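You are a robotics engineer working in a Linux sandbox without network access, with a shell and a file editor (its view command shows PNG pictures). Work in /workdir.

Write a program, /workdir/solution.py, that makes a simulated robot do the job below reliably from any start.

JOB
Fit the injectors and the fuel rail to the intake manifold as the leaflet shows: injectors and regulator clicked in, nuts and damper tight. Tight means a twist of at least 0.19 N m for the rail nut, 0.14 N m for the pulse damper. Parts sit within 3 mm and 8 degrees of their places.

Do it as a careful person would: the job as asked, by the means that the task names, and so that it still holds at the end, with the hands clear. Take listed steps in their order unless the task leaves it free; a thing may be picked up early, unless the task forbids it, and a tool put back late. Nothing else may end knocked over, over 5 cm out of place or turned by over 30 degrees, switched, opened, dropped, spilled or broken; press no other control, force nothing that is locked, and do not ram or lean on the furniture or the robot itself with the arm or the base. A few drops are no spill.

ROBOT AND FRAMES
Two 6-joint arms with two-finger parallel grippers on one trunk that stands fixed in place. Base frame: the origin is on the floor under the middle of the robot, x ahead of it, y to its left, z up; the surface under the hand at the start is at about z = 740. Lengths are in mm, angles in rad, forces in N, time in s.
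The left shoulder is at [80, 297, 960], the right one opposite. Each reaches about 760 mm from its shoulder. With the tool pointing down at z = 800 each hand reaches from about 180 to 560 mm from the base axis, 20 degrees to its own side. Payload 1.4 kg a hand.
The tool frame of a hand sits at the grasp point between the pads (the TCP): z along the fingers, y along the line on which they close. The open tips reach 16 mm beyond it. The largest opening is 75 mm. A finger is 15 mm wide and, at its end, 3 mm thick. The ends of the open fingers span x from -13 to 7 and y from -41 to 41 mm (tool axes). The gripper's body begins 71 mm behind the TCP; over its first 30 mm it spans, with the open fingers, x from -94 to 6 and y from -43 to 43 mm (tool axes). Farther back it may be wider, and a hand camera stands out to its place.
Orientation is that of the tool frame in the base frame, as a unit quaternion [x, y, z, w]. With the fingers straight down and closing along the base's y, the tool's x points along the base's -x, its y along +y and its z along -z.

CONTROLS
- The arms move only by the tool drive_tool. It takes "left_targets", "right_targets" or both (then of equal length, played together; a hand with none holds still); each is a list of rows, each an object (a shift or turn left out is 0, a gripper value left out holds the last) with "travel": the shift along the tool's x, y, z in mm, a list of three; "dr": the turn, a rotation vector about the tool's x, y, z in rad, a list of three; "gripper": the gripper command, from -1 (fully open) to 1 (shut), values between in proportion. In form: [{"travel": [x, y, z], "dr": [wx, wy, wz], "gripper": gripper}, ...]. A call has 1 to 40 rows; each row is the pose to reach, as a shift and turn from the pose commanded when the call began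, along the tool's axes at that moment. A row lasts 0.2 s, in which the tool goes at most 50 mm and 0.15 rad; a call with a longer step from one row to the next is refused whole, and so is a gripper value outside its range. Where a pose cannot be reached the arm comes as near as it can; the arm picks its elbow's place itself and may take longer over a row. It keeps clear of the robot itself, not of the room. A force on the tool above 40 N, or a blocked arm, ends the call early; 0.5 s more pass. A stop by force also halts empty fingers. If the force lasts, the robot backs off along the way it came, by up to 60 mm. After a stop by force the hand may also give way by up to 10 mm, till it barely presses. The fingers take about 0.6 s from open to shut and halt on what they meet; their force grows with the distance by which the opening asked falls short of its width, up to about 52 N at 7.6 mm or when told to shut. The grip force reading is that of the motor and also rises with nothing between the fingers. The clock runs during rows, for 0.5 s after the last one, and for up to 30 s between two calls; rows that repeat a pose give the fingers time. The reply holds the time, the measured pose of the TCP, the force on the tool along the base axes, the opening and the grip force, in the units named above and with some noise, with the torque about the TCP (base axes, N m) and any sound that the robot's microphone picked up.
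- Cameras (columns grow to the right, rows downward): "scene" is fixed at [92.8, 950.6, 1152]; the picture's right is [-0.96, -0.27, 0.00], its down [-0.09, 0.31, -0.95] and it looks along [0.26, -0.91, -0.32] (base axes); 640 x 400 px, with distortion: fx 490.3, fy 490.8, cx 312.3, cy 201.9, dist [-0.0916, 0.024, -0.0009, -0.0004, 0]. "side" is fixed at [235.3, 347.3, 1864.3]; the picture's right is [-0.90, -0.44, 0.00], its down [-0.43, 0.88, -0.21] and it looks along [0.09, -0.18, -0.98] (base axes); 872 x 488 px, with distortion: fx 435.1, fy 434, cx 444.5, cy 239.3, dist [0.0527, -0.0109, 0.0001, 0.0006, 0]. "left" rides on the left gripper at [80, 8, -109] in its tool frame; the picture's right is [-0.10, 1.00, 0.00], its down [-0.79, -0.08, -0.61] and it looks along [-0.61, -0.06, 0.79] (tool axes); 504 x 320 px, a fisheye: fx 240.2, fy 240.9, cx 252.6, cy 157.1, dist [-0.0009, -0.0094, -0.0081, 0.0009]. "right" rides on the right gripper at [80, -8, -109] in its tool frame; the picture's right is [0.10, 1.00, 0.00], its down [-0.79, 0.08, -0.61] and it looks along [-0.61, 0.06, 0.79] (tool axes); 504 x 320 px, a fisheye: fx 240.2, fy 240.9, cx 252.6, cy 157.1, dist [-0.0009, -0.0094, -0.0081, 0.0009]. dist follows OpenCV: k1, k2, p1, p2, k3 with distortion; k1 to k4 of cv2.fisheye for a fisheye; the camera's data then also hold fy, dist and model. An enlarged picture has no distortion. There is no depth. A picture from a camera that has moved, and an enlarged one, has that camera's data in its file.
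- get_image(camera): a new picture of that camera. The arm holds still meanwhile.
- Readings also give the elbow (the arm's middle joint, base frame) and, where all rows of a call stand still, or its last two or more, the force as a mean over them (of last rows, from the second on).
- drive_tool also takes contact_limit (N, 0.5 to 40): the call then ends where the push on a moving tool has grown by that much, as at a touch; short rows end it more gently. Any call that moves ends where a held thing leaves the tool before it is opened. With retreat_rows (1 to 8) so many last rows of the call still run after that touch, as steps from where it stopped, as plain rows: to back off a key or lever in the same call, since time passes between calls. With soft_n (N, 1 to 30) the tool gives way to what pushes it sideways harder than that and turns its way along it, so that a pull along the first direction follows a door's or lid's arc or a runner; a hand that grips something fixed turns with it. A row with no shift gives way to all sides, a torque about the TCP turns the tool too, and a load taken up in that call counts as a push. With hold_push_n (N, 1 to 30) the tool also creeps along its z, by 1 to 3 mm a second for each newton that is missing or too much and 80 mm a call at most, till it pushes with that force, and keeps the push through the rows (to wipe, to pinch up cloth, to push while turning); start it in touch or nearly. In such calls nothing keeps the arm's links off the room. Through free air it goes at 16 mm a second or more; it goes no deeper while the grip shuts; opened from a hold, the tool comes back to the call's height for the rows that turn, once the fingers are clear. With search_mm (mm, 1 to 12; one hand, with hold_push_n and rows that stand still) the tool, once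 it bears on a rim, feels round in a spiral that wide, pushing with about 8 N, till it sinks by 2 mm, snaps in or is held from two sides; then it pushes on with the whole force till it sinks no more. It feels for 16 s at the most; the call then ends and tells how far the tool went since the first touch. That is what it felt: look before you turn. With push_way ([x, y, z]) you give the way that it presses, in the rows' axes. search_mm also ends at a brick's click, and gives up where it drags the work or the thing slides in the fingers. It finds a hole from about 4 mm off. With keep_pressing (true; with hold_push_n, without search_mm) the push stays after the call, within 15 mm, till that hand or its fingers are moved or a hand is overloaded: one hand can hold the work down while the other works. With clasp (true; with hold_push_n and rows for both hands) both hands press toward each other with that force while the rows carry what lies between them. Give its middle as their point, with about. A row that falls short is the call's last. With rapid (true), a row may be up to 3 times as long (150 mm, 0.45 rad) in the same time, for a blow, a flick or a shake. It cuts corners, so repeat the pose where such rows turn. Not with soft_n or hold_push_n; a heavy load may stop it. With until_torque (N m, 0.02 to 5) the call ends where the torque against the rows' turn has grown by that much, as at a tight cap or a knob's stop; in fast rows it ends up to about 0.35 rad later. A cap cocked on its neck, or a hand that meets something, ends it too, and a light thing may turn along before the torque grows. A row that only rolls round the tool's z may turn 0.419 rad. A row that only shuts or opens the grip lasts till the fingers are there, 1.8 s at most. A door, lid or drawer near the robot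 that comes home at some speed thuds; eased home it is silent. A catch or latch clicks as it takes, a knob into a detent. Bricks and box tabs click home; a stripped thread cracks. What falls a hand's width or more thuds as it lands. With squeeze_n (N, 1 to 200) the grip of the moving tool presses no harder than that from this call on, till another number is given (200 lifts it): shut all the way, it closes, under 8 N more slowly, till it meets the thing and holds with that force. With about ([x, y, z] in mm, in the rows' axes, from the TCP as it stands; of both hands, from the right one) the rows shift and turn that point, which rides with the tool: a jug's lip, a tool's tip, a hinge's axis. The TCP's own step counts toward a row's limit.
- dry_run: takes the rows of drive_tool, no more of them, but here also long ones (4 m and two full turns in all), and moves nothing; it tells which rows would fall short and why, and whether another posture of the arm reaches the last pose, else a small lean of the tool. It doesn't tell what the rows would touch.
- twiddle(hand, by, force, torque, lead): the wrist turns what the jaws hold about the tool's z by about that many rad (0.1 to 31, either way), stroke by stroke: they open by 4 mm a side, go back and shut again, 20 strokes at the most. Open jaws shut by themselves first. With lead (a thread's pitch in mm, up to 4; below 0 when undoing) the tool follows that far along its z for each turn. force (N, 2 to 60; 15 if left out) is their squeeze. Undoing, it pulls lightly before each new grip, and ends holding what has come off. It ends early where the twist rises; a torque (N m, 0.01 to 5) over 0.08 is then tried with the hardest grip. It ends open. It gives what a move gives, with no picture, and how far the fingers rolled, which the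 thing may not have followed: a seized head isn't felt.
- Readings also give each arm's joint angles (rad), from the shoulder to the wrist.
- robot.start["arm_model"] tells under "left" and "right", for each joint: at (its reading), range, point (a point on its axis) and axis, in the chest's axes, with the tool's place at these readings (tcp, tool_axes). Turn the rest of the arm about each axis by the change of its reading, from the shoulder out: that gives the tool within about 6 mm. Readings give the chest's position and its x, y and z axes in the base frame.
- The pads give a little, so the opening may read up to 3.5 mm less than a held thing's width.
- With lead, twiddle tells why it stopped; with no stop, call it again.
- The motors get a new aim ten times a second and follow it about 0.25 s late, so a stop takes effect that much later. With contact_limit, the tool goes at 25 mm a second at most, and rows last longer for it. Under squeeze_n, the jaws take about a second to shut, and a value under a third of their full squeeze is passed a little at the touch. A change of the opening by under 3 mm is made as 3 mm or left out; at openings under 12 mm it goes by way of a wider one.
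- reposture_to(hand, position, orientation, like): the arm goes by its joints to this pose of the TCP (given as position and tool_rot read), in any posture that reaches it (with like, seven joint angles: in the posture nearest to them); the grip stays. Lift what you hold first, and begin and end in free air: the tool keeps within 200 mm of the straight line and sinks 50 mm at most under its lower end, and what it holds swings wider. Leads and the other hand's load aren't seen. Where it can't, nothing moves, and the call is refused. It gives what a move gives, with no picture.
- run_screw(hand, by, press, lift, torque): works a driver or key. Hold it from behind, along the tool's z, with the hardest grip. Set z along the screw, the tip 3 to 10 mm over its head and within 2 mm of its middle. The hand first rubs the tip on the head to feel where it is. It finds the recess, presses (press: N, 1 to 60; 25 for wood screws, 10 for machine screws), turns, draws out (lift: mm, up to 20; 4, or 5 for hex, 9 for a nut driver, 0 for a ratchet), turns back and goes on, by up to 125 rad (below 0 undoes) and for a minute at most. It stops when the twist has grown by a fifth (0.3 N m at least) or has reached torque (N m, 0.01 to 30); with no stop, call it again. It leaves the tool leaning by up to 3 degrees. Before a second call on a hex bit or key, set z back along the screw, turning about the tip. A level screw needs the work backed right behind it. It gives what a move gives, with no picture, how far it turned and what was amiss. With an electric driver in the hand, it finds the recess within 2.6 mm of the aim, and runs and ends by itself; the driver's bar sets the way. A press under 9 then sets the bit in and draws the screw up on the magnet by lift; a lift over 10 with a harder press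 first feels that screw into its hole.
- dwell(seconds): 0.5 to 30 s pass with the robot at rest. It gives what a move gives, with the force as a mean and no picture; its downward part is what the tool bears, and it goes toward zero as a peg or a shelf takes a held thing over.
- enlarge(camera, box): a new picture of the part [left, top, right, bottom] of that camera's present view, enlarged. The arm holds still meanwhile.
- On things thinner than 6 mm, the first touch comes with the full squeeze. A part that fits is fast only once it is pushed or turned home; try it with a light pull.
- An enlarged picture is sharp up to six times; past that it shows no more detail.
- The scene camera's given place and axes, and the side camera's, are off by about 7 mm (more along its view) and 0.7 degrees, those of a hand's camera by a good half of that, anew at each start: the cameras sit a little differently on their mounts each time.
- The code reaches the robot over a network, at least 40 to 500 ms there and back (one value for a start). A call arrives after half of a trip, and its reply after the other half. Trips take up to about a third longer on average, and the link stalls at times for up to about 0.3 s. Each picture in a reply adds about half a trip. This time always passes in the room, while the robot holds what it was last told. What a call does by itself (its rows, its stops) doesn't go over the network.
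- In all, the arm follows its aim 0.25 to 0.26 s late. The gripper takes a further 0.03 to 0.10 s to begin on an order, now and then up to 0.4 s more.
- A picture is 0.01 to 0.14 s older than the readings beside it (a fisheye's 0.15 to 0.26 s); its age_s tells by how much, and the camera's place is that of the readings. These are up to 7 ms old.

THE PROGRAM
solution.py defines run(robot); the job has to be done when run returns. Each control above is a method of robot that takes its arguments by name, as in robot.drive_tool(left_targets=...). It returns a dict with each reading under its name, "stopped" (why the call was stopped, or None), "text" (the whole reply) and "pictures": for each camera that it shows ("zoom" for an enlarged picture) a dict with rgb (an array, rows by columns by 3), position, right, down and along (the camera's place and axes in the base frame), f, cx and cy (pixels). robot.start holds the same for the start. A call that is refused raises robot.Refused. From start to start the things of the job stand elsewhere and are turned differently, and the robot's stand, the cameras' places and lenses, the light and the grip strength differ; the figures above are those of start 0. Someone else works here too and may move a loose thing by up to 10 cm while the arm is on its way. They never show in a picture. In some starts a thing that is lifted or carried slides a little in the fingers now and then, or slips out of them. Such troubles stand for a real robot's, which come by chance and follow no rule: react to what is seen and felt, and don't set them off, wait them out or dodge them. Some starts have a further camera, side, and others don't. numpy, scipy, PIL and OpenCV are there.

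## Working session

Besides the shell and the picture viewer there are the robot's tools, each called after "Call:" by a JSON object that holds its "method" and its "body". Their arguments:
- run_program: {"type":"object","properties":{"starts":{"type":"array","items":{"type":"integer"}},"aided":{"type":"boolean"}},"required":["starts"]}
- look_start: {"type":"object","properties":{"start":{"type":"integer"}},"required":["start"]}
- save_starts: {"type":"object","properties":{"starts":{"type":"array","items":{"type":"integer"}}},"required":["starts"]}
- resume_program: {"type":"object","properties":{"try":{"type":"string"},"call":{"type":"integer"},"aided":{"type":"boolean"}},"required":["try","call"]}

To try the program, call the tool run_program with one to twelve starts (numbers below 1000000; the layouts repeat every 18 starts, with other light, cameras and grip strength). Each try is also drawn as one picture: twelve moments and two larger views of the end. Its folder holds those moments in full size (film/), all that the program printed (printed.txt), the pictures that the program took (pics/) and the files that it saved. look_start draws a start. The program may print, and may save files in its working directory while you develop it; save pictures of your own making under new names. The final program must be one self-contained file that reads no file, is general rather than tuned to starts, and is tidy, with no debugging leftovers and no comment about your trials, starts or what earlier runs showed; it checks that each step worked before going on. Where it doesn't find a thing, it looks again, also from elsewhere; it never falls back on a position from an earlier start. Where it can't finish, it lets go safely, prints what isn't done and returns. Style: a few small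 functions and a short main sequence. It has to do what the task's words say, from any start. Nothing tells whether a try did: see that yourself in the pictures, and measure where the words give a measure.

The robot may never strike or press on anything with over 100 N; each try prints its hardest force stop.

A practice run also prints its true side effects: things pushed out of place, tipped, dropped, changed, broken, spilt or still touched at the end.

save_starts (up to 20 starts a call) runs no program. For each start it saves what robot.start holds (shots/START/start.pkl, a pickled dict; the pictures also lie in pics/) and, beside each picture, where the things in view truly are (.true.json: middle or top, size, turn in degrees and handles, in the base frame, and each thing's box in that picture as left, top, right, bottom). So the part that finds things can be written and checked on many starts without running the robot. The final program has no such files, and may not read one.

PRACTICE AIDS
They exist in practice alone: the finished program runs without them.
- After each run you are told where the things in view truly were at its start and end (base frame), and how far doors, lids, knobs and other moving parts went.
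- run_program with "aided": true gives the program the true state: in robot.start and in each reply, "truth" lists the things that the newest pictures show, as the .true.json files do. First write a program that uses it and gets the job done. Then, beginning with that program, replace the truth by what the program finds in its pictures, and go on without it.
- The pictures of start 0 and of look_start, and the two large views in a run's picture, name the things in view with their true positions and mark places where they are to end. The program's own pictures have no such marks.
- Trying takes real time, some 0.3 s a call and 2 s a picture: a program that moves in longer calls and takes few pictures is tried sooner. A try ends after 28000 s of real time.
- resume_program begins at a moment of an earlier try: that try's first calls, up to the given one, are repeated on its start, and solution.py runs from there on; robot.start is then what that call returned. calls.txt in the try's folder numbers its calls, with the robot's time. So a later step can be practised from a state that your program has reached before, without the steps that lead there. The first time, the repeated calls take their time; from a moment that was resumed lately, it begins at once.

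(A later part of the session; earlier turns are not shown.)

```bash
cd /workdir && cat src/e_routes.py src/f_sight.py
```

```text
# ---------------------------------------------------------------- keeping clear of things

def margin(points):
    """The room that the hand needs at points in its frame: the more, the farther from the fingertips."""
    return np.clip(0.06 * norm(points - PINCH, axis=-1) - 1, 0, 9)


@functools.lru_cache(maxsize=None)
def hand_skin():
    """Points on the shut hand, the room that each needs, and how each moves with the gap."""
    jaws = np.vstack([Shape(*fingers(0)[:2]).skin(6), Shape(*fingers(0)[2:6]).skin(15)])
    points = np.vstack([jaws, Shape(fingers(0)[6], *HAND_BODY).skin(22)])
    return points, margin(points), np.sign(points) * Y / 2 * (np.arange(len(points)) < len(jaws))[:, None]


def hand_points(gap):
    points, needs, travel = hand_skin()
    return points + travel * gap, needs


def arm_solids(arm, q, gap):
    """The arm as a list of shapes with their poses."""
    joints = np.vstack([[0, 0, -90], chain(q + arm.error[6:12])[0]])
    links = Shape(*[Tube(-25, norm(b - a) + 25, 40, at=frame(a, b - a, Y + 0.1)) for a, b in zip(joints, joints[1:])])
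    return [(links, arm.base()), (HAND_BODY, arm.tool(q)), (fingers(round(gap)), arm.tool(q))]


def obstacles(arm, but=None, other=True):
    """What the arm must keep clear of, as shapes with their poses."""
    out = [(thing.shape, thing.at) for thing in arm.things if thing is not but and thing.arm is not arm]
    out.append((STAND, arm.base() @ inverse(arm.shoulder)))
    return out + (arm_solids(arm.other, arm.other.q, arm.other.gap) if other else [])


def clearance(points, needs, solids, limit=25.0, floor=TABLE):
    """For each set of points, the least room to spare; up to a limit."""
    room = np.minimum((points[..., 2] - floor - needs).min(-1), limit)
    needs = np.broadcast_to(needs, points.shape[1])
    middle = points.mean(1)
    reach = (norm(points - middle[:, None], axis=-1) + needs).max(1)
    for shape, at in solids:
        back = inverse(at)
        outside = norm(np.maximum(np.abs(apply(back, middle) - shape.middle) - shape.high + shape.middle, 0), axis=1)
        near = np.flatnonzero((outside < reach + limit) & (room > -3))
        if len(near):
            local = apply(back, points[near].reshape(-1, 3))
            spare = np.maximum(shape.low - local, local - shape.high).max(1) - np.tile(needs, len(near))
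            close = spare < np.repeat(room[near], len(needs))
            spare[close] = shape.distance(local[close], limit + needs.max()) - np.tile(needs, len(near))[close]
            room[near] = np.minimum(room[near], spare.reshape(len(near), -1).min(1))
    return room


def room_for(arm, q, gap, solids, load=None):
    """The clearance of the arm, and of what it holds, at each of many joint angles."""
    joints, tools = chain(q + arm.error[6:12])
    tools = arm.base() @ tools @ nudged(np.eye(4), arm.error[12:] + arm.wander)
    hand, needs = hand_points(gap)
    if load:
        hand, needs = np.vstack([hand, apply(load.hold, load.kind.skin)]), np.r_[needs, np.zeros(len(load.kind.skin))]
    links = np.concatenate([joints[:, :1] + np.linspace(0, 1, 7)[:, None] * (joints[:, 1:2] - joints[:, :1]),
                            joints[:, 2:]], 1)
    tips = apply(inverse(tools), np.vstack([apply(at, shape.tips) for shape, at in solids] + [0 * Z]))
    spare = Shape(*fingers(round(gap)), *HAND_BODY).distance(tips.reshape(-1, 3), 38).reshape(len(q), -1) - TIP - margin(tips)
    return np.min([spare.min(1), clearance(apply(tools, hand), needs, solids),
                   clearance(apply(arm.base(), links), 42.0, solids)], 0)


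def reachable(q):
    return np.clip(q, LOW + 0.04 + np.eye(6)[2] * 0.4, HIGH - 0.04)


def home(arm):
    return pose([270, 390 * arm.sign, 1010], turn(Z * 0.4 * arm.sign) @ DOWN)


def detours(arm, target):
    """Lists of joint angles to pass on the way to a pose, the shortest first."""
    def raised(tool, lift):
        return reachable(arm.angles(shifted(tool, Z * lift)))

    yield []
    for lift in (25, 60, 110, 180):
        level = max(arm.at[2, 3], target[2, 3]) + lift
        ends = [raised(tool, level - tool[2, 3]) for tool in (arm.at, target)]
        yield from (ends[:1], ends[1:], ends, [raised(arm.at, lift), raised(target, lift)])
    yield [raised(arm.at, 60), arm.angles(home(arm)), raised(target, 60)]
    chance = np.random.default_rng(0)
    for _ in range(60):
        backs = [raised(tool @ pose(-Z * chance.uniform(0, 60)), chance.uniform(0, 120)) for tool in (arm.at, target)]
        yield [backs[0], reachable((backs[0] + backs[1]) / 2 + chance.normal(0, 0.35, 6)), backs[1]]


def route(arm, target):
    """A dense path of joint angles to a pose that keeps clear of everything, if there is one."""
    solids, best = obstacles(arm), (-8, None)
    for stops in detours(arm, target):
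        stops = [arm.q, *stops, arm.angles(target)]
        path = np.vstack([arm.q] + [np.linspace(a, b, int(norm(b - a) / 0.04) + 3)[1:] for a, b in zip(stops, stops[1:])])
        room = room_for(arm, path, arm.gap, solids, arm.load)
        gone = np.r_[0, np.cumsum(norm(np.diff(chain(path)[1][:, :3, 3], axis=0), axis=1))]
        wanted = np.minimum(np.minimum(room[0] + 0.15 * gone, room[-1] + 0.15 * (gone[-1] - gone)) - 2, 18)
        best = max(best, ((room - wanted).min(), path), key=lambda pair: pair[0])
        if best[0] >= 0:
            break
    return best[1]


def move(arm, target):
    arm.forget(arm.angles(target))
    path = route(arm, target)
    if path is None:
        raise Trouble(f"the {arm.side} arm finds no free way")
    arm.follow(path)


def park(arm):
    if norm(arm.at[:3, 3] - home(arm)[:3, 3]) > 30:
        move(arm, home(arm))


def unseen(arm, points, eye, but=None):
    """Which of the points are hidden from the eye."""
    return np.any([shape.hides(apply(inverse(at), points), apply(inverse(at), eye))
                   for shape, at in obstacles(arm, but)], axis=0)


def vantages(arm, point, distance, slope, tried, but):
    """Poses from which the arm's camera sees the point well, and from another side than those tried."""
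    yaw, fall, away = grid(np.arange(-2.2, 2.3, 0.2), np.arange(0.35, 1.6, 0.12), distance * np.array([1, 1.3, 1.7, 2.2])).T
    rays = np.c_[np.cos(fall) * np.cos(yaw), np.cos(fall) * np.sin(yaw), -np.sin(fall)]
    rots = turns(Z, yaw) @ DOWN @ turns(Y, fall - 1.26)
    eyes = point - rays * away[:, None]
    tools = pose(eyes - rots @ arm.mount[:3, 3], rots)
    q = arm.angles(tools)
    cost = np.abs(fall - slope) + 2 * np.log(away / distance) + 0.2 * np.abs(q[:, 4:]).sum(1) + 0.1 * norm(q - arm.q, axis=1)
    for eye in tried:
        cost += 2 * (rays @ unit(point - eye)) ** 4
    order = np.array([i for i in np.argsort(cost) if leeway(q[i]) > 0.08][:300], int)
    if len(order):
        order = order[room_for(arm, q[order], arm.gap, obstacles(arm), arm.load) > 20][:60]
    hidden = [unseen(arm, point + grid([-8, 0, 8], [-8, 0, 8], [-4, 6]), eyes[i], but).mean() for i in order]
    return tools[order[np.argsort(cost[order] + 5 * np.array(hidden))]]


def go_and_see(arm, point, distance, slope, tried=(), but=None):
    """Takes the arm's camera to where it sees the point; tells whether it could."""
    for target in vantages(arm, point, distance, slope, tried, but)[:15:3]:
        if route(arm, target) is not None:
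            move(arm, target)
            return True
    return False


# ---------------------------------------------------------------- finding things

@functools.lru_cache(maxsize=8)
def edge_maps(view, blur):
    """For each of eight directions, how much more of an edge across it each pixel is than its surroundings."""
    dx, dy = (cv2.Sobel(view.smooth, cv2.CV_32F, *order) / 4 for order in ((1, 0), (0, 1)))
    xx, xy, yy = ((a * b).sum(-1) for a, b in ((dx, dx), (dx, dy), (dy, dy)))
    maps = []
    for a in np.arange(8) * np.pi / 8:
        share = (xx * np.cos(a) ** 2 + xy * np.sin(2 * a) + yy * np.sin(a) ** 2) / (xx + yy + 1e-9)
        edge = (share ** 3 * (xx + yy) / (xx + yy + 0.04)).astype(np.float32)
        maps.append(cv2.GaussianBlur(edge, (0, 0), blur) - cv2.blur(edge, (41, 41)))
    return np.array(maps)


def screens_for(view, but):
    """What may hide a thing in a view, with poses in the camera's frame."""
    back = inverse(view.at)
    others = [(thing.shape, back @ thing.at) for thing in view.arm.things if thing is not but]
    other_hand = view.arm.other
    return view.hand + others + [(shape, back @ other_hand.at) for shape in (fingers(round(other_hand.gap)), HAND_BODY)]


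def edge_scores(view, maps, outline, pixels):
    """How well an outline lies on edges, for many places in the picture of its points."""
    bins = np.round(np.arctan2(outline.normal[:, 1], outline.normal[:, 0]) * 8 / np.pi).astype(int) % 8
    whole = np.clip(pixels.round().astype(int), 0, view.size - 1)
    return (maps[bins, whole[..., 1], whole[..., 0]] * view.inside(pixels)).sum(-1) / (len(bins) + 5)


def sureness(outlines):
    sure = np.concatenate([outline.sure for outline in outlines])
    return sure.sum() / (len(sure) + 8)


def first_sight(view, manifold, reach):
    """The sureness, pose and doubt of a camera, when both it and the manifold's place are hardly known."""
    maps, guesses, fits = edge_maps(view, 2.2), [], []
    shifts = grid(np.arange(-reach, reach, 4.5), np.arange(-1.4 * reach, 1.4 * reach, 4.5), [0])
    for yaw in np.arange(-0.24, 0.25, 0.04):
        at = manifold.at @ upright([0, 0, 0], yaw)
        outline = Outline(view, manifold.shape, inverse(view.at) @ at, step=14)
        scores = edge_scores(view, maps, outline, view.project(apply(at, outline.points) + shifts[:, None]))
        guesses += [(scores[i], shifted(at, shifts[i])) for i in np.argsort(-scores)[:60]]
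    for _, at in apart(guesses, 25)[:8]:
        camera = manifold.at @ inverse(at) @ view.at
        swings = [difference(camera, turned(camera, axis * 1e-3, manifold.middle)) * 70 for axis in np.eye(3)]
        root = np.transpose([*np.eye(6)[:3] * 12, *swings])
        numbers, doubt, outlines = fit(
            lambda x: [(view, manifold.shape, inverse(nudged(camera, root @ x)) @ manifold.at, view.hand)],
            np.ones(6), [22, 16, 10, 5])
        fits.append((sureness(outlines), nudged(camera, root @ numbers), root @ doubt @ root.T))
    return max(fits, key=lambda found: found[0])


def apart(guesses, gap):
    """The best guesses (score, pose), without those that lie near a better one."""
    kept = []
    for score, at in sorted(guesses, key=lambda guess: -guess[0]):
        if all(norm(at[:3, 3] - other[:3, 3]) + 40 * norm(at[:3, :3] - other[:3, :3]) > gap for _, other in kept):
            kept.append((score, at))
    return kept


def play_of(thing, spread=None):
    """The axes, in a thing's frame, along and about which its pose is in doubt, and by how much."""
    if not thing.arm:
        return pose(thing.shape.middle), spread or [0.8, 0.8, 0.5, 0.002, 0.025, 0.004]
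    tool, spine = inverse(thing.hold), thing.kind.spine[:3, 2]
    axes = frame(apply(tool, PINCH), spine, np.cross(tool[:3, 1], spine))
    return axes, [3, 1, 5, 0.01, 0.05, 0.004] if thing.kind is RAIL else [2, 1, 2, 0.02, 0.06, 0.04]


def measure(views, thing=None, spread=None, good=0.52):
    """Fits the cameras, and a thing, to the manifold and to what is fitted to it, all at once. Tells how well.

    It starts anew from elsewhere, some times, till the fit is good.
    """
    arms, things = list(dict.fromkeys(view.arm for view in views)), views[0].arm.things
    free = [other for other in things if other is thing or other.fitted and other.kind is RAIL]
    shown = [things[0], *free] + [other for other in things if other.fitted and other.kind is INJECTOR and other not in free]
    roots, plays = [arm.root() for arm in arms], [play_of(other, spread if other is thing else None) for other in free]
    screens = {(view, other): screens_for(view, other) for view in views for other in shown}

    def poses(x):
        steps = iter(x.reshape(-1, 6))
        at = {arm: nudged(arm.at @ arm.mount, root @ next(steps)) for arm, root in zip(arms, roots)}
        for other, (axes, _) in zip(free, plays):
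            base = other.seat if other.fitted else other.rest
            base = at[other.arm] @ inverse(other.arm.mount) @ other.hold if other.arm else base
            at[other] = base @ nudged(axes, next(steps)) @ inverse(axes)
        return at

    def placed(x):
        at = poses(x)
        backs = {arm: inverse(at[arm]) for arm in arms}
        return [(view, other.shape, backs[view.arm] @ at.get(other, other.rest), screens[view, other])
                for view in views for other in shown]

    def attempt(spans, start=None):
        numbers, doubt, outlines = fit(placed, spread, spans, start)
        groups = [[o for o in outlines if o.view.arm is arm and o.shape is not (thing and thing.shape)] for arm in arms]
        groups += [outlines[shown.index(thing)::len(shown)]] if thing else []
        return [sureness(group) for group in groups], numbers, doubt

    spread, wide = np.concatenate([np.ones(6 * len(arms))] + [play for _, play in plays]), [9, 5, 2.5, 1.2]
    things_still = np.where(np.arange(len(spread)) < 6 * len(arms), 1, 0.02)
    found = [attempt([1.5, 1.2], fit(placed, spread * things_still, wide[:3])[0]), attempt(wide)]
    for count, start in enumerate([*np.random.default_rng(0).normal(0, spread, (8, len(spread))), None]):
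        sure, numbers, doubt = max(found, key=lambda one: min(one[0]) + one[0][-1])
        if start is None or min(sure) > 0.52 and sure[-1] > good:
            break
        found.append(attempt(wide[1:], numbers + start * (things_still < 1)) if count % 2 else attempt(wide, start))
    if min(sure) > 0.38:
        at = poses(numbers)
        for i, (arm, root) in enumerate(zip(arms, roots)):
            arm.learn(at[arm], root @ doubt[6 * i:6 * i + 6, 6 * i:6 * i + 6] @ root.T)
        for other in free:
            other.rest, other.hold = at[other], inverse(other.arm.at) @ at[other] if other.arm else None
        for view in views:
            view.at = at[view.arm]
    return min(sure)


def pictures(arm, points, size):
    """A whole picture, and enlarged ones of those points that the camera can see."""
    arm.rest()
    whole = arm.picture()
    return [whole] + [arm.picture(point, size) for point in np.array(points)[in_sight(whole, points)]]


def fit_mount(arm):
    """Learns from the fingers' outlines how the camera sits on the hand."""
    views = []
    for gap in (22, 75):
        arm.jaws(gap)
        arm.rest()
        views.append((arm.picture(apply(arm.at, [-8, 0, 0]), 125), fingers(round(arm.gap, 1))))
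    mount = arm.mount
    numbers, _, outlines = fit(lambda x: [(view, shape, inverse(nudged(mount, x)), [], 1.0) for view, shape in views],
                               [3] * 3 + [0.005] * 3, [8, 4, 1.8, 1])
    if sureness(outlines) > 0.4:
        arm.mount = nudged(mount, numbers)
```

```bash
cd /workdir && cat src/g_find.py src/h_survey.py
```

```text
# ---------------------------------------------------------------- finding loose things

# Each colour's ranges of hue, saturation and brightness, measured from the manifold's grey.
COLOURS = {"green": (135, 161, 0.33, 9, -9, 9), "red": (-8, 20, 0.4, 9, -9, 9), "orange": (25, 44, 0.48, 9, -9, 9),
           "wood": (43, 72, 0.2, 0.75, -9, 9), "gold": (63, 110, 0.5, 1.3, -9, 9), "yellow": (70, 95, 1.1, 9, -9, 9),
           "black": (-180, 180, 0, 0.35, -9, -0.9), "dark": (-180, 180, 0, 0.35, -9, -0.55),
           "white": (-180, 180, 0, 0.15, 0.05, 9)}
BASES = (MANIFOLD, SEAL_BOARD, FITTINGS_BOARD, RAIL_REST)


@functools.lru_cache(maxsize=64)
def open_pixels(view):
    """Which pixels the hand does not cover."""
    mask, (shape, local) = np.ones(view.rgb.shape[:2], np.float32), view.hand[0]
    for solid in shape:
        cv2.fillConvexPoly(mask, cv2.convexHull(view.pixels(apply(local, solid.corners)).astype(np.int32)), 0)
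    return mask


@functools.lru_cache(maxsize=64)
def coloured(view, colour):
    r, g, b = np.moveaxis(view.smooth - view.arm.grey, -1, 0)
    values = np.degrees(np.arctan2(g - b, r - g)), np.hypot(g - b, r - g), (r + g + b) / 3
    ranges = np.reshape(COLOURS[colour], (3, 2))
    return open_pixels(view) * np.all([(v >= low) & (v <= high) for v, (low, high) in zip(values, ranges)], axis=0)


def in_sight(view, points):
    pixels = view.project(points)
    return view.inside(pixels, 2) & (sample(open_pixels(view), pixels[None])[0] > 0.5)


def first_hit(things, starts, rays):
    """Where rays that run downward meet the table or what stands on it as a base."""
    heights = np.arange(TABLE + 75, TABLE - 0.5, -1.0)
    points = starts[..., None, :] + rays[..., None, :] * ((heights - starts[..., 2:]) / rays[..., 2:])[..., None]
    hit = points[..., 2] <= TABLE
    for thing in things:
        if thing.kind in BASES:
            hit |= (thing.shape.distance(apply(inverse(thing.at), points.reshape(-1, 3)), 1) <= 0).reshape(hit.shape)
    return points[np.arange(len(points)), hit.argmax(-1)]


def ground(things, points):
    return first_hit(things, np.reshape(points, (-1, 3)), -Z)[:, 2]


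def spots(view, kind, count=6):
    """The likeliest places of a thing of this kind, by its colour, that no known thing explains."""
    things, eye = view.arm.things, view.at[:3, 3]
    middle = view.rays(view.size * [0.5, 0.2 if view.model == "fisheye" else 0.5])[0]
    size = view.focal[0] * min(kind.paint.std(0).max() * 0.7, 30) * max(-middle[2], 0.3) / (eye[2] - TABLE)
    share = cv2.GaussianBlur(coloured(view, kind.colour), (0, 0), size)
    tops = (share == ndimage.maximum_filter(share, int(3 * size) + 3)) & (share > 0.08)
    pixels = np.argwhere(tops)[np.argsort(-share[tops])][:80, ::-1]
    rays = view.rays(np.vstack([view.centre, pixels]))[1:]
    rays = rays[view.inside(pixels, 2) & (rays[:, 2] < -0.3)]
    hits = first_hit(things, eye, rays)
    places = hits + rays * apply(kind.rests[0], kind.paint)[:, 2].mean() / rays[:, 2:]
    free = (np.abs(apply(inverse(things[0].at), places)[:, :2] - [115, 0]) < [325, 650]).all(1)
    for thing in things:
        local = [apply(inverse(thing.at), points) for points in (places, hits)]
        if thing.kind.colour == kind.colour:
            free &= ~thing.shape.hides(local[1], apply(inverse(thing.at), eye)) & (thing.shape.distance(local[1], 10) > 3)
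        if thing.kind not in BASES:
            free &= thing.shape.distance(local[0], 10) > 2
    return places[free][:count]


def grain_of(kind):
    return float(np.clip(kind.shape.reach / 24, 0.9, 6))


def scan(view, kind, place, rests, yaws=(-np.pi, np.pi)):
    """Guesses (score, pose) of how a thing of the kind rests with its coloured part near a place."""
    grain, scale = grain_of(kind), view.focal[0] / norm(place - view.at[:3, 3])
    edges = edge_maps(view, round(max(grain * scale * 0.8, 1) * 2) / 2)
    colour = cv2.GaussianBlur(coloured(view, kind.colour), (0, 0), max(grain * scale * 0.5, 0.7))
    shifts, painted = grid(*[np.arange(-10, 11) * grain] * 2), []
    level = np.median(ground(view.arm.things, place + grid([-4, 0, 4], [-4, 0, 4], [0])))

    def pixels(points):
        here = view.project(points)
        return here + np.tensordot(shifts, [view.project(points + axis) - here for axis in (X, Y)], 1)

    for rest in rests:
        twins = max(1, sum(rest[2, :3] @ twin[:3, :3] @ rest[2, :3] > 0.999 for twin in kind.twins))
        step = 2.5 * grain / kind.shape.reach if twins < 12 else 7
        for yaw in np.arange(yaws[0], min(yaws[1], yaws[0] + 2 * np.pi / twins), step):
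            at = upright(Z * level, yaw) @ rest
            at = shifted(at, (place - apply(at, kind.paint).mean(0)) * [1, 1, 0])
            painted.append((sample(colour, pixels(apply(at, kind.paint))).mean(1), at))
    enough, guesses = 0.7 * max(shares.max() for shares, _ in painted), []
    for shares, at in painted:
        if shares.max() >= enough:
            outline = Outline(view, kind.shape, inverse(view.at) @ at, step=2.2 * grain)
            scores = edge_scores(view, edges, outline, pixels(apply(at, outline.points))) + 0.15 * shares
            guesses.append((scores.max(), shifted(at, np.r_[shifts[scores.argmax()], 0])))
    return apart(guesses, 8 * grain)


def refine(views, thing, spread, spans, axes=None, play=1.5):
    """Fits a thing's pose, which is in doubt by a spread along and about some axes. Returns its quality and pose.

    Pictures taken from elsewhere than the first may each be off by some play.
    """
    shape, at, middle = thing.shape, thing.at, thing.middle
    axes = pose(middle) if axes is None else axes
    screens = [screens_for(view, thing) for view in views]
    apart_from_first = [norm(view.at[:3, 3] - views[0].at[:3, 3]) > 5 for view in views]

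    def moved(x):
        return nudged(axes, x[:6]) @ inverse(axes) @ at

    def placed(x):
        offsets = iter(x[6:].reshape(-1, 3))
        return [(view, shape, inverse(view.at) @ shifted(moved(x), next(offsets) if off else 0), hiding)
                for view, off, hiding in zip(views, apart_from_first, screens)]

    numbers, _, outlines = fit(placed, np.r_[spread, [play] * 3 * sum(apart_from_first)], spans)
    return sureness(outlines) * min(1, 0.5 + tint(views, thing, moved(numbers))), moved(numbers)


def tint(views, thing, at):
    """The share of a thing's coloured part that shows its colour."""
    points, shares = apply(at, thing.kind.paint), []
    for view in views:
        seen = in_sight(view, points)
        for other in view.arm.things:
            if other is not thing:
                seen &= ~other.shape.hides(*[apply(inverse(other.at), p) for p in (points, view.at[:3, 3])])
        shares += list(sample(coloured(view, thing.kind.colour), view.project(points)[None])[0][seen])
    return sum(shares) / (len(shares) + 3)


def identify(views, kind, guesses, known=(0, None)):
    """The best quality and pose that a thing of the kind has, of some guesses and one that is known."""
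    grain, slack = grain_of(kind), 0.25 if kind in (INJECTOR, REGULATOR) else 0.06 if kind is RAIL else 0.012
    spread, found = [3 * grain, 3 * grain, 2 + 20 * slack, slack, slack, 0.2], [known]
    for _, at in guesses:
        points = apply(at, kind.skin)
        best = sorted(views, key=lambda view: -in_sight(view, points).mean() / norm(view.at[:3, 3] - at[:3, 3]))[:4]
        found.append(refine(best, Thing(kind, at), spread, [3 * grain, 1.8 * grain, 0.7 * grain]))
    return max(found, key=lambda pair: pair[0])


def find_large(views, kind):
    """The best quality and pose of a large thing, from whole pictures."""
    seeds = [(view, place) for view in views for place in spots(view, kind, 2)]
    ring = kind.shape.reach * 0.8 * spun(12)[:, :3, 0]
    seeds.sort(key=lambda seed: seed[0].rays(seed[0].project(seed[1]))[0, 2] - in_sight(seed[0], seed[1] + ring).mean())
    chosen = []
    for view, place in seeds:
        if sum(norm(place - other) < 100 for _, other in chosen) < 2:
            chosen.append((view, place))
    return identify(views, kind, [guess for view, place in chosen[:6] for guess in scan(view, kind, place, kind.rests)[:2]])


def find_leaflet(views, manifold):
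    places = apply(manifold.at, grid([280, 380], [-180, -60, 60, 180], [140]))
    best = sorted(views, key=lambda view: -in_sight(view, places - [70, 0, 130]).sum())[:2]
    guesses = [guess for view in best for place in places for guess in scan(view, LEAFLET, place, LEAFLET.rests, (-0.5, 0.5))]
    return identify(views, LEAFLET, apart(guesses, 40)[:6])


# ---------------------------------------------------------------- the bench and what is on it

SEEN = 0.5
LARGE = {SEAL_BOARD: 0.4, FITTINGS_BOARD: 0.4, RAIL: 0.45, RAIL_REST: 0.5, LEAFLET: 0.4}
PARTS = {SEAL: 4, INJECTOR: 4, SPACER: 2, NUT: 2, REGULATOR: 1, DAMPER: 1, RAIL: 1, DRIVER: 1}
PINS = {SEAL: (SEAL_BOARD, [(-85, 48), (-61, 16), (-85, -16), (-61, -48)]),
        SPACER: (FITTINGS_BOARD, [(-75, 45.5), (-75, -4.5)]), NUT: (FITTINGS_BOARD, [(-15, 45.5), (-15, -4.5)]),
        DAMPER: (FITTINGS_BOARD, [(-45, -47)]), DRIVER: (FITTINGS_BOARD, [(69.5, -42)])}
LEANING = {INJECTOR: [lying(10 + 35 * abs(slope) - 40 * slope, slope, roll)
                      for slope in (-0.7, -0.35, 0, 0.35, 0.7) for roll in np.arange(8) * np.pi / 4],
           REGULATOR: [lying(20 - 20 * slope, slope, roll) for slope in (-0.8, 0.3) for roll in np.arange(8) * np.pi / 4]}


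class Bench:
    """The two arms and the things that are known."""

    def __init__(self, robot):
        self.manifold = Thing(MANIFOLD, pose([480, -10, TABLE]))
        self.things = [self.manifold]
        self.arms = [Arm(robot, side, self.things) for side in ("left", "right")]
        self.arms[0].other, self.arms[1].other = self.arms[::-1]

    def all(self, kind):
        return [thing for thing in self.things if thing.kind is kind]

    def nearest_arms(self, point):
        return sorted(self.arms, key=lambda arm: norm(arm.shoulder[:3, 3] - point))


@contextlib.contextmanager
def keeping_high(arm):
    """Keeps the arm over the height of whatever may lie on the table."""
    unknown = Thing(Kind("unknown", Box([200, -600, 0], [900, 900, 140])), pose(Z * TABLE))
    arm.things.append(unknown)
    try:
        yield unknown
    finally:
        arm.things.remove(unknown)


def view_from_above(arm, point, distance, slope, tried=()):
    with keeping_high(arm) as unknown:
        return go_and_see(arm, point, distance, slope, tried, unknown)


def first_look(arm, manifold, anchor):
    """Finds the manifold. The anchor arm says where it stands; the other learns where it is itself."""
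    for out, across, tilt in ((370, 110, 0.15), (400, 180, 0.3), (330, 60, 0.1)):
        with keeping_high(arm):
            move(arm, pose([out, across * arm.sign, 1040], turn(-Z * 0.35 * arm.sign) @ DOWN @ turn(-Y * tilt)))
        arm.rest()
        view = arm.picture()
        sure, camera, doubt = first_sight(view, manifold, 150 if anchor else 70)
        if sure > SEEN:
            off = (apply(view.at @ inverse(camera), manifold.middle) - manifold.middle) * [anchor, anchor, 0]
            manifold.rest = shifted(manifold.rest, off)
            arm.doubt[:2, :2] += np.eye(2) * (30 if anchor else 10) ** 2
            return arm.learn(shifted(camera, off), doubt)
    raise Trouble("the manifold is not to be seen")


def calibrate(arm, manifold, anchor):
    """Learns the arm's errors and its camera's grey from the manifold. Returns the pictures."""
    first_look(arm, manifold, anchor)
    point, views = apply(manifold.at, [20, 60 * arm.sign, 40]), []
    for slope in (0.8, 1.3, 0.6):
        if view_from_above(arm, point, 300, slope, [view.at[:3, 3] for view in views] + [arm.at[:3, 3]]):
            whole, *enlarged = pictures(arm, [point], 260)
            measure([whole, *enlarged])
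            views.append(whole)
    casting = apply(manifold.at, np.r_[grid([-10, 10], range(-150, 150, 10), [37]), grid([100, 112], range(-150, 140, 10), [66])])
    arm.grey = np.median(np.vstack([sample(view.smooth, view.project(casting)[None])[0][in_sight(view, casting)]
                                    for view in views]), 0)
    if anchor:
        off = np.r_[-arm.error[:2], 0]
        arm.error[:2], manifold.rest = 0, shifted(manifold.rest, off)
        arm.set_read(arm.read)
        for view in views:
            view.at = shifted(view.at, off)
    return views


def sweep(arm, slope=1.3):
    """Wide pictures of the arm's half of the table."""
    views = []
    for x, y in ((340, 120), (340, 380), (540, 430), (720, 400), (620, 200)):
        if view_from_above(arm, np.array([x, y * arm.sign, TABLE + 10]), 350, slope):
            arm.rest()
            views.append(arm.picture())
    return views


def survey(bench):
    """Calibrates the arms and finds the large things, then the small ones."""
    views = []
    for arm in bench.arms:
        with keeping_high(arm):
            park(arm)
        fit_mount(arm)
    for arm in bench.arms:
        views += calibrate(arm, bench.manifold, arm is bench.arms[0]) + sweep(arm)
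        with keeping_high(arm):
            park(arm)
    for kind in LARGE:
        search(bench, kind, views)
    for kind in (DRIVER, SPACER, NUT, DAMPER, REGULATOR, SEAL, INJECTOR):
        search(bench, kind, views, on_pins(bench, kind))


def on_pins(bench, kind):
    """The places on the boards that are meant for things of the kind."""
    board_kind, pins = PINS.get(kind, (None, []))
    return [apply(board.at, [way * x, way * y, BOARD_TOP + kind.paint[:, 2].mean()]) for board in bench.all(board_kind)
            for way in np.sign(board.at[0, 0]) * np.array([1, -1]) for x, y in pins]


def likely_places(kind, views):
    """Where the colour of a kind shows, first where it does in most pictures."""
    seen = np.vstack([np.zeros((0, 3))] + [spots(view, kind) for view in views])
    for _ in range(8):
        if len(seen):
            near = norm(seen[:, None] - seen, axis=-1) < 25
            crowd = near[near.sum(1).argmax()]
            yield np.median(seen[crowd], 0)
            seen = seen[~crowd]


def grounded(bench, kind, at):
    """A thing that has been seen at a pose, raised a little if that has it sunk into the ground."""
    points = apply(at, kind.skin)
    return Thing(kind, shifted(at, Z * np.clip(ground(bench.things, points).min() - points[:, 2].min(), 0, 5)))


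def search(bench, kind, views, places=()):
    """Finds things of the kind at some places or where wide pictures hint at them. Tells whether all are known."""
    if kind in LARGE:
        quality, at = find_leaflet(views, bench.manifold) if kind is LEAFLET else find_large(views, kind)
        bench.things += [grounded(bench, kind, at)] if quality > LARGE[kind] else []
        return bool(bench.all(kind))
    for place in itertools.chain(places, likely_places(kind, views)):
        if all(thing.shape.distance(apply(inverse(thing.at), [place]))[0] > 6 for thing in bench.all(kind)):
            quality, at = inspect(bench, kind, place)
            if quality > SEEN and all(norm(apply(at, kind.shape.middle) - thing.middle) > 10 for thing in bench.all(kind)):
                bench.things.append(grounded(bench, kind, at))
        if len(bench.all(kind)) >= PARTS[kind]:
            return True
    return False


def look_for(bench, kind, near=None):
    """Looks for missing things of a kind: round a place, then all over the table, each time from other sides."""
    tried = []
    for slope in (1.3, 1.0, 0.8) if near is not None else ():
        for arm in bench.nearest_arms(near):
            park(arm.other)
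            if view_from_above(arm, np.r_[near[:2], TABLE + 20], 300, slope, tried):
                views = pictures(arm, [np.r_[near[:2], TABLE + 20]], 300)
                tried.append(views[0].at[:3, 3])
                if search(bench, kind, views):
                    return
                break
    for slope, arm in itertools.product((1.0, 1.45, 0.7), bench.arms):
        park(arm.other)
        if search(bench, kind, sweep(arm, slope), on_pins(bench, kind)):
            return
    raise Trouble(f"a {kind.name} is not to be found")


def close_view(bench, place, size, tried):
    """An enlarged picture of a place, from where an arm is if that will do, else from a new side."""
    around = place + grid([-15, 15], [-15, 15], [5])
    for arm in bench.nearest_arms(place):
        camera = arm.at @ arm.mount
        local = apply(inverse(camera), around)
        near = norm(local, axis=1).max() < 280 and (unit(local)[:, 2] > 0.85).all()
        if tried or not near or fingers(round(arm.gap)).hides(apply(arm.mount, local), arm.mount[:3, 3]).any():
            park(arm.other)
            if not go_and_see(arm, place, 200, 1.15, tried):
                continue
            arm.rest()
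        return arm.picture(place, size)


def recognise(views, kind, place, before):
    """The best quality and pose of a thing of the kind near a place, given the best one so far."""
    best = identify(views, kind, scan(views[0], kind, place, kind.rests)[:3] + ([before] if before[0] else []))
    for spot in spots(views[0], kind, 3):
        if best[0] < SEEN and 6 < norm(spot - place) < 45:
            best = identify(views, kind, scan(views[0], kind, spot, kind.rests)[:2], best)
    if kind in LEANING and len(views) > 1 and 0.25 < best[0] < 0.56:
        heading = np.arctan2(best[1][1, 2], best[1][0, 2])
        for yaw in (heading, heading + np.pi):
            guesses = scan(views[0], kind, apply(best[1], kind.paint).mean(0), LEANING[kind], (yaw - 0.45, yaw + 0.45))
            best = identify(views, kind, guesses[:3], best)
    return best


def inspect(bench, kind, place):
    """The best quality and pose of a thing of the kind at a place. What can lean is seen from two sides."""
    views, best = [], (0, None)
    while len(views) < 3:
        view = close_view(bench, place, 2 * kind.shape.reach + 60, [view.at[:3, 3] for view in views])
        if view is None:
            break
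        views.insert(0, view)
        best = recognise(views, kind, place, best)
        if best[0] < 0.25 or best[0] > SEEN and (kind not in LEANING or len(views) > 1):
            break
        place = apply(best[1], kind.paint).mean(0)
    return best
```

```bash
cd /workdir && cat src/i_plan.py src/j_handle.py
```

```text
# ---------------------------------------------------------------- choosing grips

BACK, SLACK, LIFT = 40.0, 14.0, 30.0
PASSING, SHIFTING, NEVER = 4.0, 100.0, np.inf


@functools.lru_cache(maxsize=None)
def hand_shape(width):
    """The hand with its fingers anywhere between gripping a width and standing open round it."""
    return Shape(*fingers(width), *fingers(width + SLACK / 2)[:4], *fingers(width + SLACK), *HAND_BODY)


@functools.lru_cache(maxsize=None)
def grasps(kind, shallow=False):
    """The tool's poses, in a thing's frame, in which the fingers can grip it, and the widths that they grip.

    Shallow grasps come in finer steps, and their fingertips reach only just past the thing's spine.
    """
    tilts = np.arange(-20, 21, 2 - shallow) * 0.15 if kind.sides > 1 or shallow else np.arange(-1, 10) * 0.15
    sides, tools, widths = spun(48 if shallow and kind.sides > 4 else kind.sides), [], []
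    for (height, width), side, tilt in itertools.product(kind.stations, sides, tilts):
        out = shallow * np.sign(tilt) * (5.5 * abs(np.sin(tilt)) + 6 * abs(np.cos(tilt)) - 3.5)
        tool = kind.spine @ side @ pose([-out, 0, height], DOWN @ turn(-Y * tilt)) @ pose(-PINCH)
        if hand_shape(width).distance(apply(inverse(tool), kind.skin), 1).min() > -0.4:
            tools.append(tool)
            widths.append(width)
    return np.array(tools), np.array(widths, float)


def strain(arm, *stages):
    """What it costs the arm to take the tool through some poses, of which there may be many alternatives."""
    ease = np.min([leeway(arm.angles(tools)) for tools in stages], 0)
    return np.where(ease > 0.05, 0.12 / np.maximum(ease, 0.05), NEVER)


def effort(arm, thing, tools, widths, lift):
    """What it costs to grip or let go of a resting thing, for each of many poses of the tool."""
    stages = [tools, tools @ pose(-Z * BACK), shifted(tools, Z * lift)]
    cost, widths = strain(arm, *stages), np.broadcast_to(widths, tools.shape[:-2])
    solids, room = obstacles(arm, thing, False), np.full(cost.shape, 25.0)
    for width in np.unique(widths):
        for stage, gap in zip([tools] + stages, np.round([width, width + SLACK, width + SLACK, width])):
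            live = (cost < NEVER) & (widths == width) & (room > -1)
            if live.any():
                room[live] = np.minimum(room[live], room_for(arm, arm.angles(stage[live]), gap, solids))
    lean = np.arccos(np.clip(-tools[..., 2, 2], -1, 1))
    for mishap in arm.mishaps:
        cost = cost + 4 * np.exp(-(((tools - mishap) / [0.4, 0.4, 0.4, 30]) ** 2).sum((-1, -2)))
    return np.where(room > -1, cost + 5 / (np.maximum(room, -1) + 2) + lean ** 2, NEVER)


@functools.lru_cache(maxsize=None)
def meeting_poses():
    """Poses in the air between the arms, in which a thing's middle may change hands."""
    chance = np.random.default_rng(0)
    return pose(chance.uniform([300, -70, 930], [480, 70, 1080], (1200, 3)), Rotation.random(1200, chance).as_matrix())


def meeting_strain(arm, tools):
    """The strain of an arm that meets the other one; it keeps high and to its own side."""
    rear = apply(tools, [[-43, 0, -195], [90, 0, -120]])
    fine = (rear[..., 2].min(-1) > TABLE + 200) & (rear[..., 0, 1] * arm.sign > 40)
    cost = np.full(fine.shape, NEVER)
    cost[fine] = strain(arm, tools[fine], tools[fine] @ pose(-Z * BACK))
    return cost


def handovers(arm, kind, grasp, width):
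    """For each grasp of the other arm, the cost of taking over a thing that is held so, and the thing's pose."""
    tools, widths = grasps(kind)
    places = meeting_poses() @ pose(-kind.shape.middle)
    giving = meeting_strain(arm, places @ grasp)
    best = np.argsort(giving)[:150]
    costs = giving[best, None] + meeting_strain(arm.other, places[best, None] @ tools)
    cost = costs.min(0) + PASSING
    for taken in np.unique(widths):
        live = (cost < NEVER) & (widths == taken)
        for gap in (taken, taken + SLACK):
            hand, needs = hand_points(gap)
            if live.any():
                room = clearance(apply(tools[live], hand), needs, [(hand_shape(width), grasp)], floor=-np.inf)
                cost[live] += np.where(room > 2, 4 / np.maximum(room, 2), NEVER)
            live &= cost < NEVER
    return cost, places[best[costs.argmin(0)]]


def free_spots(bench, thing):
    """Places before the manifold, or on it, where a small thing can stand for the other arm to take."""
    points = apply(bench.manifold.at, grid(range(-150, 1, 15), range(-176, 177, 22), [400]))
    ring = (thing.shape.high[0] + 3) * spun(8)[:, :3, 0]
    levels = ground(bench.things, points[:, None] + ring).reshape(len(points), -1)
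    points[:, 2] = levels.max(1)
    others = [(other.shape, other.at) for other in bench.things if other is not thing]
    room = clearance(points[:, None] + grid([0], [0], [30, 60]), 0.0, others, 30)
    cost = np.abs(points[:, 1]) / 50 + points[:, 0] / 100 - room / 4
    return pose([points[i] for i in np.argsort(cost) if np.ptp(levels[i]) < 1 and room[i] > 20][:6])


class Plan:
    """The cheapest ways to bring a thing to one of some seats: at once, or by way of the other hand.

    A thing that is to be screwed on needs a grip that can turn it by a sweep.
    """

    def __init__(self, bench, thing, seats, lift, sweep=0.0):
        self.bench, self.thing, self.kind, self.lift, self.sweep = bench, thing, thing.kind, lift, sweep
        self.seats = (seats[:, None] @ (spun(24) if len(self.kind.twins) == 6 else self.kind.twins)).reshape(-1, 4, 4)
        self.tools, self.widths = grasps(self.kind)
        self.finish = {arm: self.finishing(arm, self.tools, self.widths).min(0) for arm in bench.arms}
        self.value = dict(self.finish)
        for arm in bench.arms:
            for i in np.argsort(self.finish[arm])[:3]:
                if self.kind.sides > 1 and self.finish[arm][i] < NEVER:
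                    further = self.finish[arm][i] + handovers(arm, self.kind, self.tools[i], self.widths[i])[0]
                    self.value[arm.other] = np.minimum(self.value[arm.other], further)

    def finishing(self, arm, tools, widths):
        """For each seat and grasp, the cost of fitting the thing. A soft wrist pushes best from straight over it."""
        costs = [effort(arm, self.thing, (self.seats @ upright(0 * Z, -a))[:, None] @ tools, widths, self.lift)
                 for a in np.unique([0, self.sweep])]
        wrists = apply(self.seats[:, None] @ tools, [-TCP - 35 * Z])[..., 0, :] - self.seats[:, None, :3, 3]
        return np.max(costs, 0) + (np.arccos(unit(wrists)[..., 2]) / 0.4) ** 2

    def stands(self):
        """Poses in which the thing can be set down, and the cost of going on from there."""
        stands = (free_spots(self.bench, self.thing)[:, None] @ self.kind.twins)
        tools = stands[:, :, None] @ self.tools
        return stands, np.min([effort(arm, self.thing, tools, self.widths, LIFT) + self.finish[arm]
                               for arm in self.bench.arms], (0, 2, 3))

    def passing(self, arm, grasp, width):
        """The cheapest way to a new grip: its cost, the thing's pose, and the other arm's grasp if it takes over."""
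        if self.kind.sides > 1:
            cost, places = handovers(arm, self.kind, grasp, width)
            i = (cost + self.value[arm.other]).argmin()
            return cost[i] + self.value[arm.other][i], places[i], i
        stands, onward = self.stands
        cost = effort(arm, self.thing, stands @ grasp, width, LIFT) + onward[:, None] + PASSING
        return cost.min(), stands.reshape(-1, 4, 4)[cost.argmin()], None

    def pick(self, thing, shallow=False):
        """The cheapest way to take up a thing, if only to shift it: its cost, the arm, the grasp and its width."""
        (tools, widths), options, best = grasps(self.kind, shallow), [], (NEVER, None, None, None)
        for arm in self.bench.arms:
            cost = effort(arm, thing, thing.at @ self.kind.twins[:, None] @ tools, widths, LIFT) + 10 * shallow
            options += [(cost[twin, i], SHIFTING if shallow else min(self.finish[arm][i], SHIFTING), arm, twin, i)
                        for i, twin in enumerate(cost.argmin(0)) if cost[twin, i] < NEVER]
        least = PASSING + min(value.min() for value in self.value.values())
        options.sort(key=lambda option: option[0] + min(option[1], least))
        for count, (cost, onward, arm, twin, i) in enumerate(options):
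            if least < min(onward, best[0] - cost) and count < (12 if best[0] < SHIFTING else 40):
                onward = min(onward, self.passing(arm, tools[i], widths[i])[0])
            if cost + onward < best[0]:
                best = cost + onward, arm, self.kind.twins[twin] @ tools[i], widths[i]
        return best if options or shallow else self.pick(thing, True)


# ---------------------------------------------------------------- taking and carrying

def pictures_of(arm, thing):
    arm.rest()
    if thing.kind is RAIL:
        return [arm.picture(), arm.picture(thing.middle, 150)]
    return [arm.picture(thing.middle, 2 * thing.shape.reach + 35)]


def look(arm, thing, doubt):
    """Measures a thing that the hand is about to grip, and which is in doubt by so many mm."""
    views, kind, before = pictures_of(arm, thing), thing.kind, thing.at
    slack = 0.05 if thing.arm or kind in LEANING else 0.012
    quality, at = refine(views, thing, [doubt] * 3 + [slack, slack, 0.06], [2 * doubt, doubt, 1.2])
    if quality < SEEN + 0.05:
        for shift in grid([-1, 1], [-1, 1], [0]) * doubt * 1.5:
            thing.put(shifted(before, shift))
            quality, at = max((quality, at), refine(views, thing, [doubt] * 3 + [0.08] * 3, [3 * doubt, doubt, 1.2]),
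                              key=lambda found: found[0])
    thing.put(at if quality > SEEN - 0.1 else before)
    if quality <= SEEN - 0.1:
        raise Lost(thing)


def grip(arm, thing, grasp, width):
    """Shuts the fingers on a thing, looking at it on the way in."""
    arm.jaws(width + SLACK)
    move(arm, thing.at @ grasp @ pose(-Z * BACK))
    for doubt, back in ((4, 14), (1.5, 0)):
        look(arm, thing, doubt)
        arm.slide(thing.at @ grasp @ pose(-Z * back), 0.5, 0.8)
    arm.jaws(0, thing.kind.squeeze)
    if not -5 < arm.gap - width < 3:
        let_go(arm, width)
        raise Trouble(f"the {arm.side} hand did not get the {thing.kind.name}")


def take(arm, thing, grasp, width):
    thing.arm, thing.hold, arm.load, arm.width = arm, inverse(grasp), thing, width


def ease_off(arm):
    arm.push(1)
    arm.drive([arm.angles(shifted(arm.at, Z * 1.5))] * 2)


def let_go(arm, width):
    """Opens the fingers and draws the hand back."""
    if arm.load and arm.load.arm is arm:
        arm.load.rest, arm.load.arm = arm.load.at, None
    arm.load = None
    arm.jaws(width + SLACK)
    arm.slide(arm.at @ pose(-Z * BACK), 0.6)


def check_hold(arm):
    """Measures how the thing sits in the fingers. From this one side, its distance is hard to tell."""
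    thing, views = arm.load, pictures_of(arm, arm.load)
    (axes, spread), before = play_of(thing), thing.hold
    found = [refine(views, thing, np.multiply(spread, [0.3, 0.3, 0.3, 1, 1, 1]), [5, 2.5, 1], thing.at @ axes)]
    if found[0][0] < SEEN and arm.gap > 3:
        for slip in np.random.default_rng(0).normal(0, spread, (14, 6)) * [2, 0, 2, 0, 4, 1]:
            thing.hold = before @ nudged(axes, slip) @ inverse(axes)
            quality, at = refine(views, thing, spread, [8, 4, 2, 1], thing.at @ axes)
            found.append((quality - 0.05, at))
    quality, at = max(found, key=lambda pair: pair[0])
    thing.hold = inverse(arm.at) @ at
    if arm.gap < 3 or quality < 0.25:
        thing.hold = before
        raise Lost(thing)
    return quality


def lift(arm):
    arm.slide(shifted(arm.at, Z * (LIFT + arm.load.sunk)), 0.4)
    arm.load.sunk = 0.0


def pick_up(arm, thing, grasp, width):
    park(arm.other)
    grip(arm, thing, grasp, width)
    take(arm, thing, grasp, width)
    lift(arm)
    check_hold(arm)


def hand_over(arm, place, grasp, width):
    thing = arm.load
    move(arm, place @ inverse(thing.hold))
    check_hold(arm)
    grip(arm.other, thing, grasp, width)
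    take(arm.other, thing, grasp, width)
    let_go(arm, arm.width)
    park(arm)
    check_hold(arm.other)


def feet(kind, at):
    """The lowest points on a thing's upright axes."""
    points = PORTS if kind is RAIL else np.zeros((1, 3))
    return apply(at, points + Z * kind.shape.high[2] * (at[2, 2] < 0))


def marks_on(thing, at):
    """The points of a thing that are to be looked at closely, and how wide."""
    return apply(at, STUDS + Z * 20 if thing.kind is RAIL else [thing.shape.middle]), min(2 * thing.shape.reach + 50, 190)


def line_up(arm, seat, entry, within, host):
    """Brings the held thing to just over the height at which it enters its seat on a host, seen by both hands' cameras.

    Returns the seat as it has been measured, and the arms that see it.
    """
    thing, kind, spot = arm.load, arm.load.kind, apply(inverse(host.at), seat[:3, 3])
    (marks, size), height = marks_on(thing, shifted(seat, Z * entry)), 18 if kind is RAIL else 10
    park(arm.other)
    move(arm, shifted(seat, Z * (entry + height)) @ inverse(thing.hold))
    middle = np.mean([*feet(kind, seat) + Z * entry, *marks], 0)
    tried = [(arm.at @ arm.mount)[:3, 3]]
    eyes = [arm, arm.other][:1 + go_and_see(arm.other, middle, 260, 0.55, tried, thing)]
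    for count in range(8):
        expected = feet(kind, thing.at)
        while measure([view for one in eyes for view in pictures(one, marks, size)], thing) < 0.38:
            tried.append((arm.other.at @ arm.other.mount)[:3, 3])
            if len(tried) > 3 or arm.gap < 3 or not go_and_see(arm.other, middle, 240, 0.7, tried, thing):
                raise Lost(thing)
            check_hold(arm)
        seat = pose(apply(host.at, spot), seat[:3, :3])
        off = feet(kind, thing.at) - feet(kind, seat)
        if height < 8 and norm(off[:, :2], axis=1).max() < within + 0.1 * count and np.ptp(off[:, 2]) < 3:
            break
        height = np.clip(1.5 + norm(feet(kind, thing.at) - expected, axis=1).max(), 2.5, height)
        arm.slide(shifted(seat, Z * (entry + height)) @ inverse(thing.hold), 0.5, 0.5)
    return seat, eyes


def set_down(arm, place):
    line_up(arm, place, 0, 2, arm.things[0])
    park(arm.other)
    arm.push(4, 2)
    ease_off(arm)
    let_go(arm, arm.width)


def fetch(bench, things, seats, entry, sweep=0.0):
    """Gets one of the things into a hand that can fit it to one of the seats. Returns that arm and seat."""
    plan = Plan(bench, things[0], seats, entry + 20, sweep)
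    for _ in range(7):
        arm = next((thing.arm for thing in things if thing.arm), None)
        if arm is None:
            (cost, arm, grasp, width), thing = min(((plan.pick(thing), thing) for thing in things), key=lambda way: way[0][0])
            plan.thing, things = thing, [thing]
            if cost == NEVER:
                break
            pick_up(arm, thing, grasp, width)
        grasp = inverse(arm.load.hold)
        costs = plan.finishing(arm, grasp[None], arm.width)[:, 0]
        onward, place, taking = plan.passing(arm, grasp, arm.width) if costs.min() > PASSING else (NEVER, None, None)
        if costs.min() < onward:
            return arm, plan.seats[costs.argmin()]
        if onward == NEVER:
            break
        if taking is None:
            set_down(arm, place)
        else:
            hand_over(arm, place, plan.tools[taking], plan.widths[taking])
    raise Lost(next((thing for thing in things if thing.arm), things[0]), "cannot be brought to its place as it lies")
```

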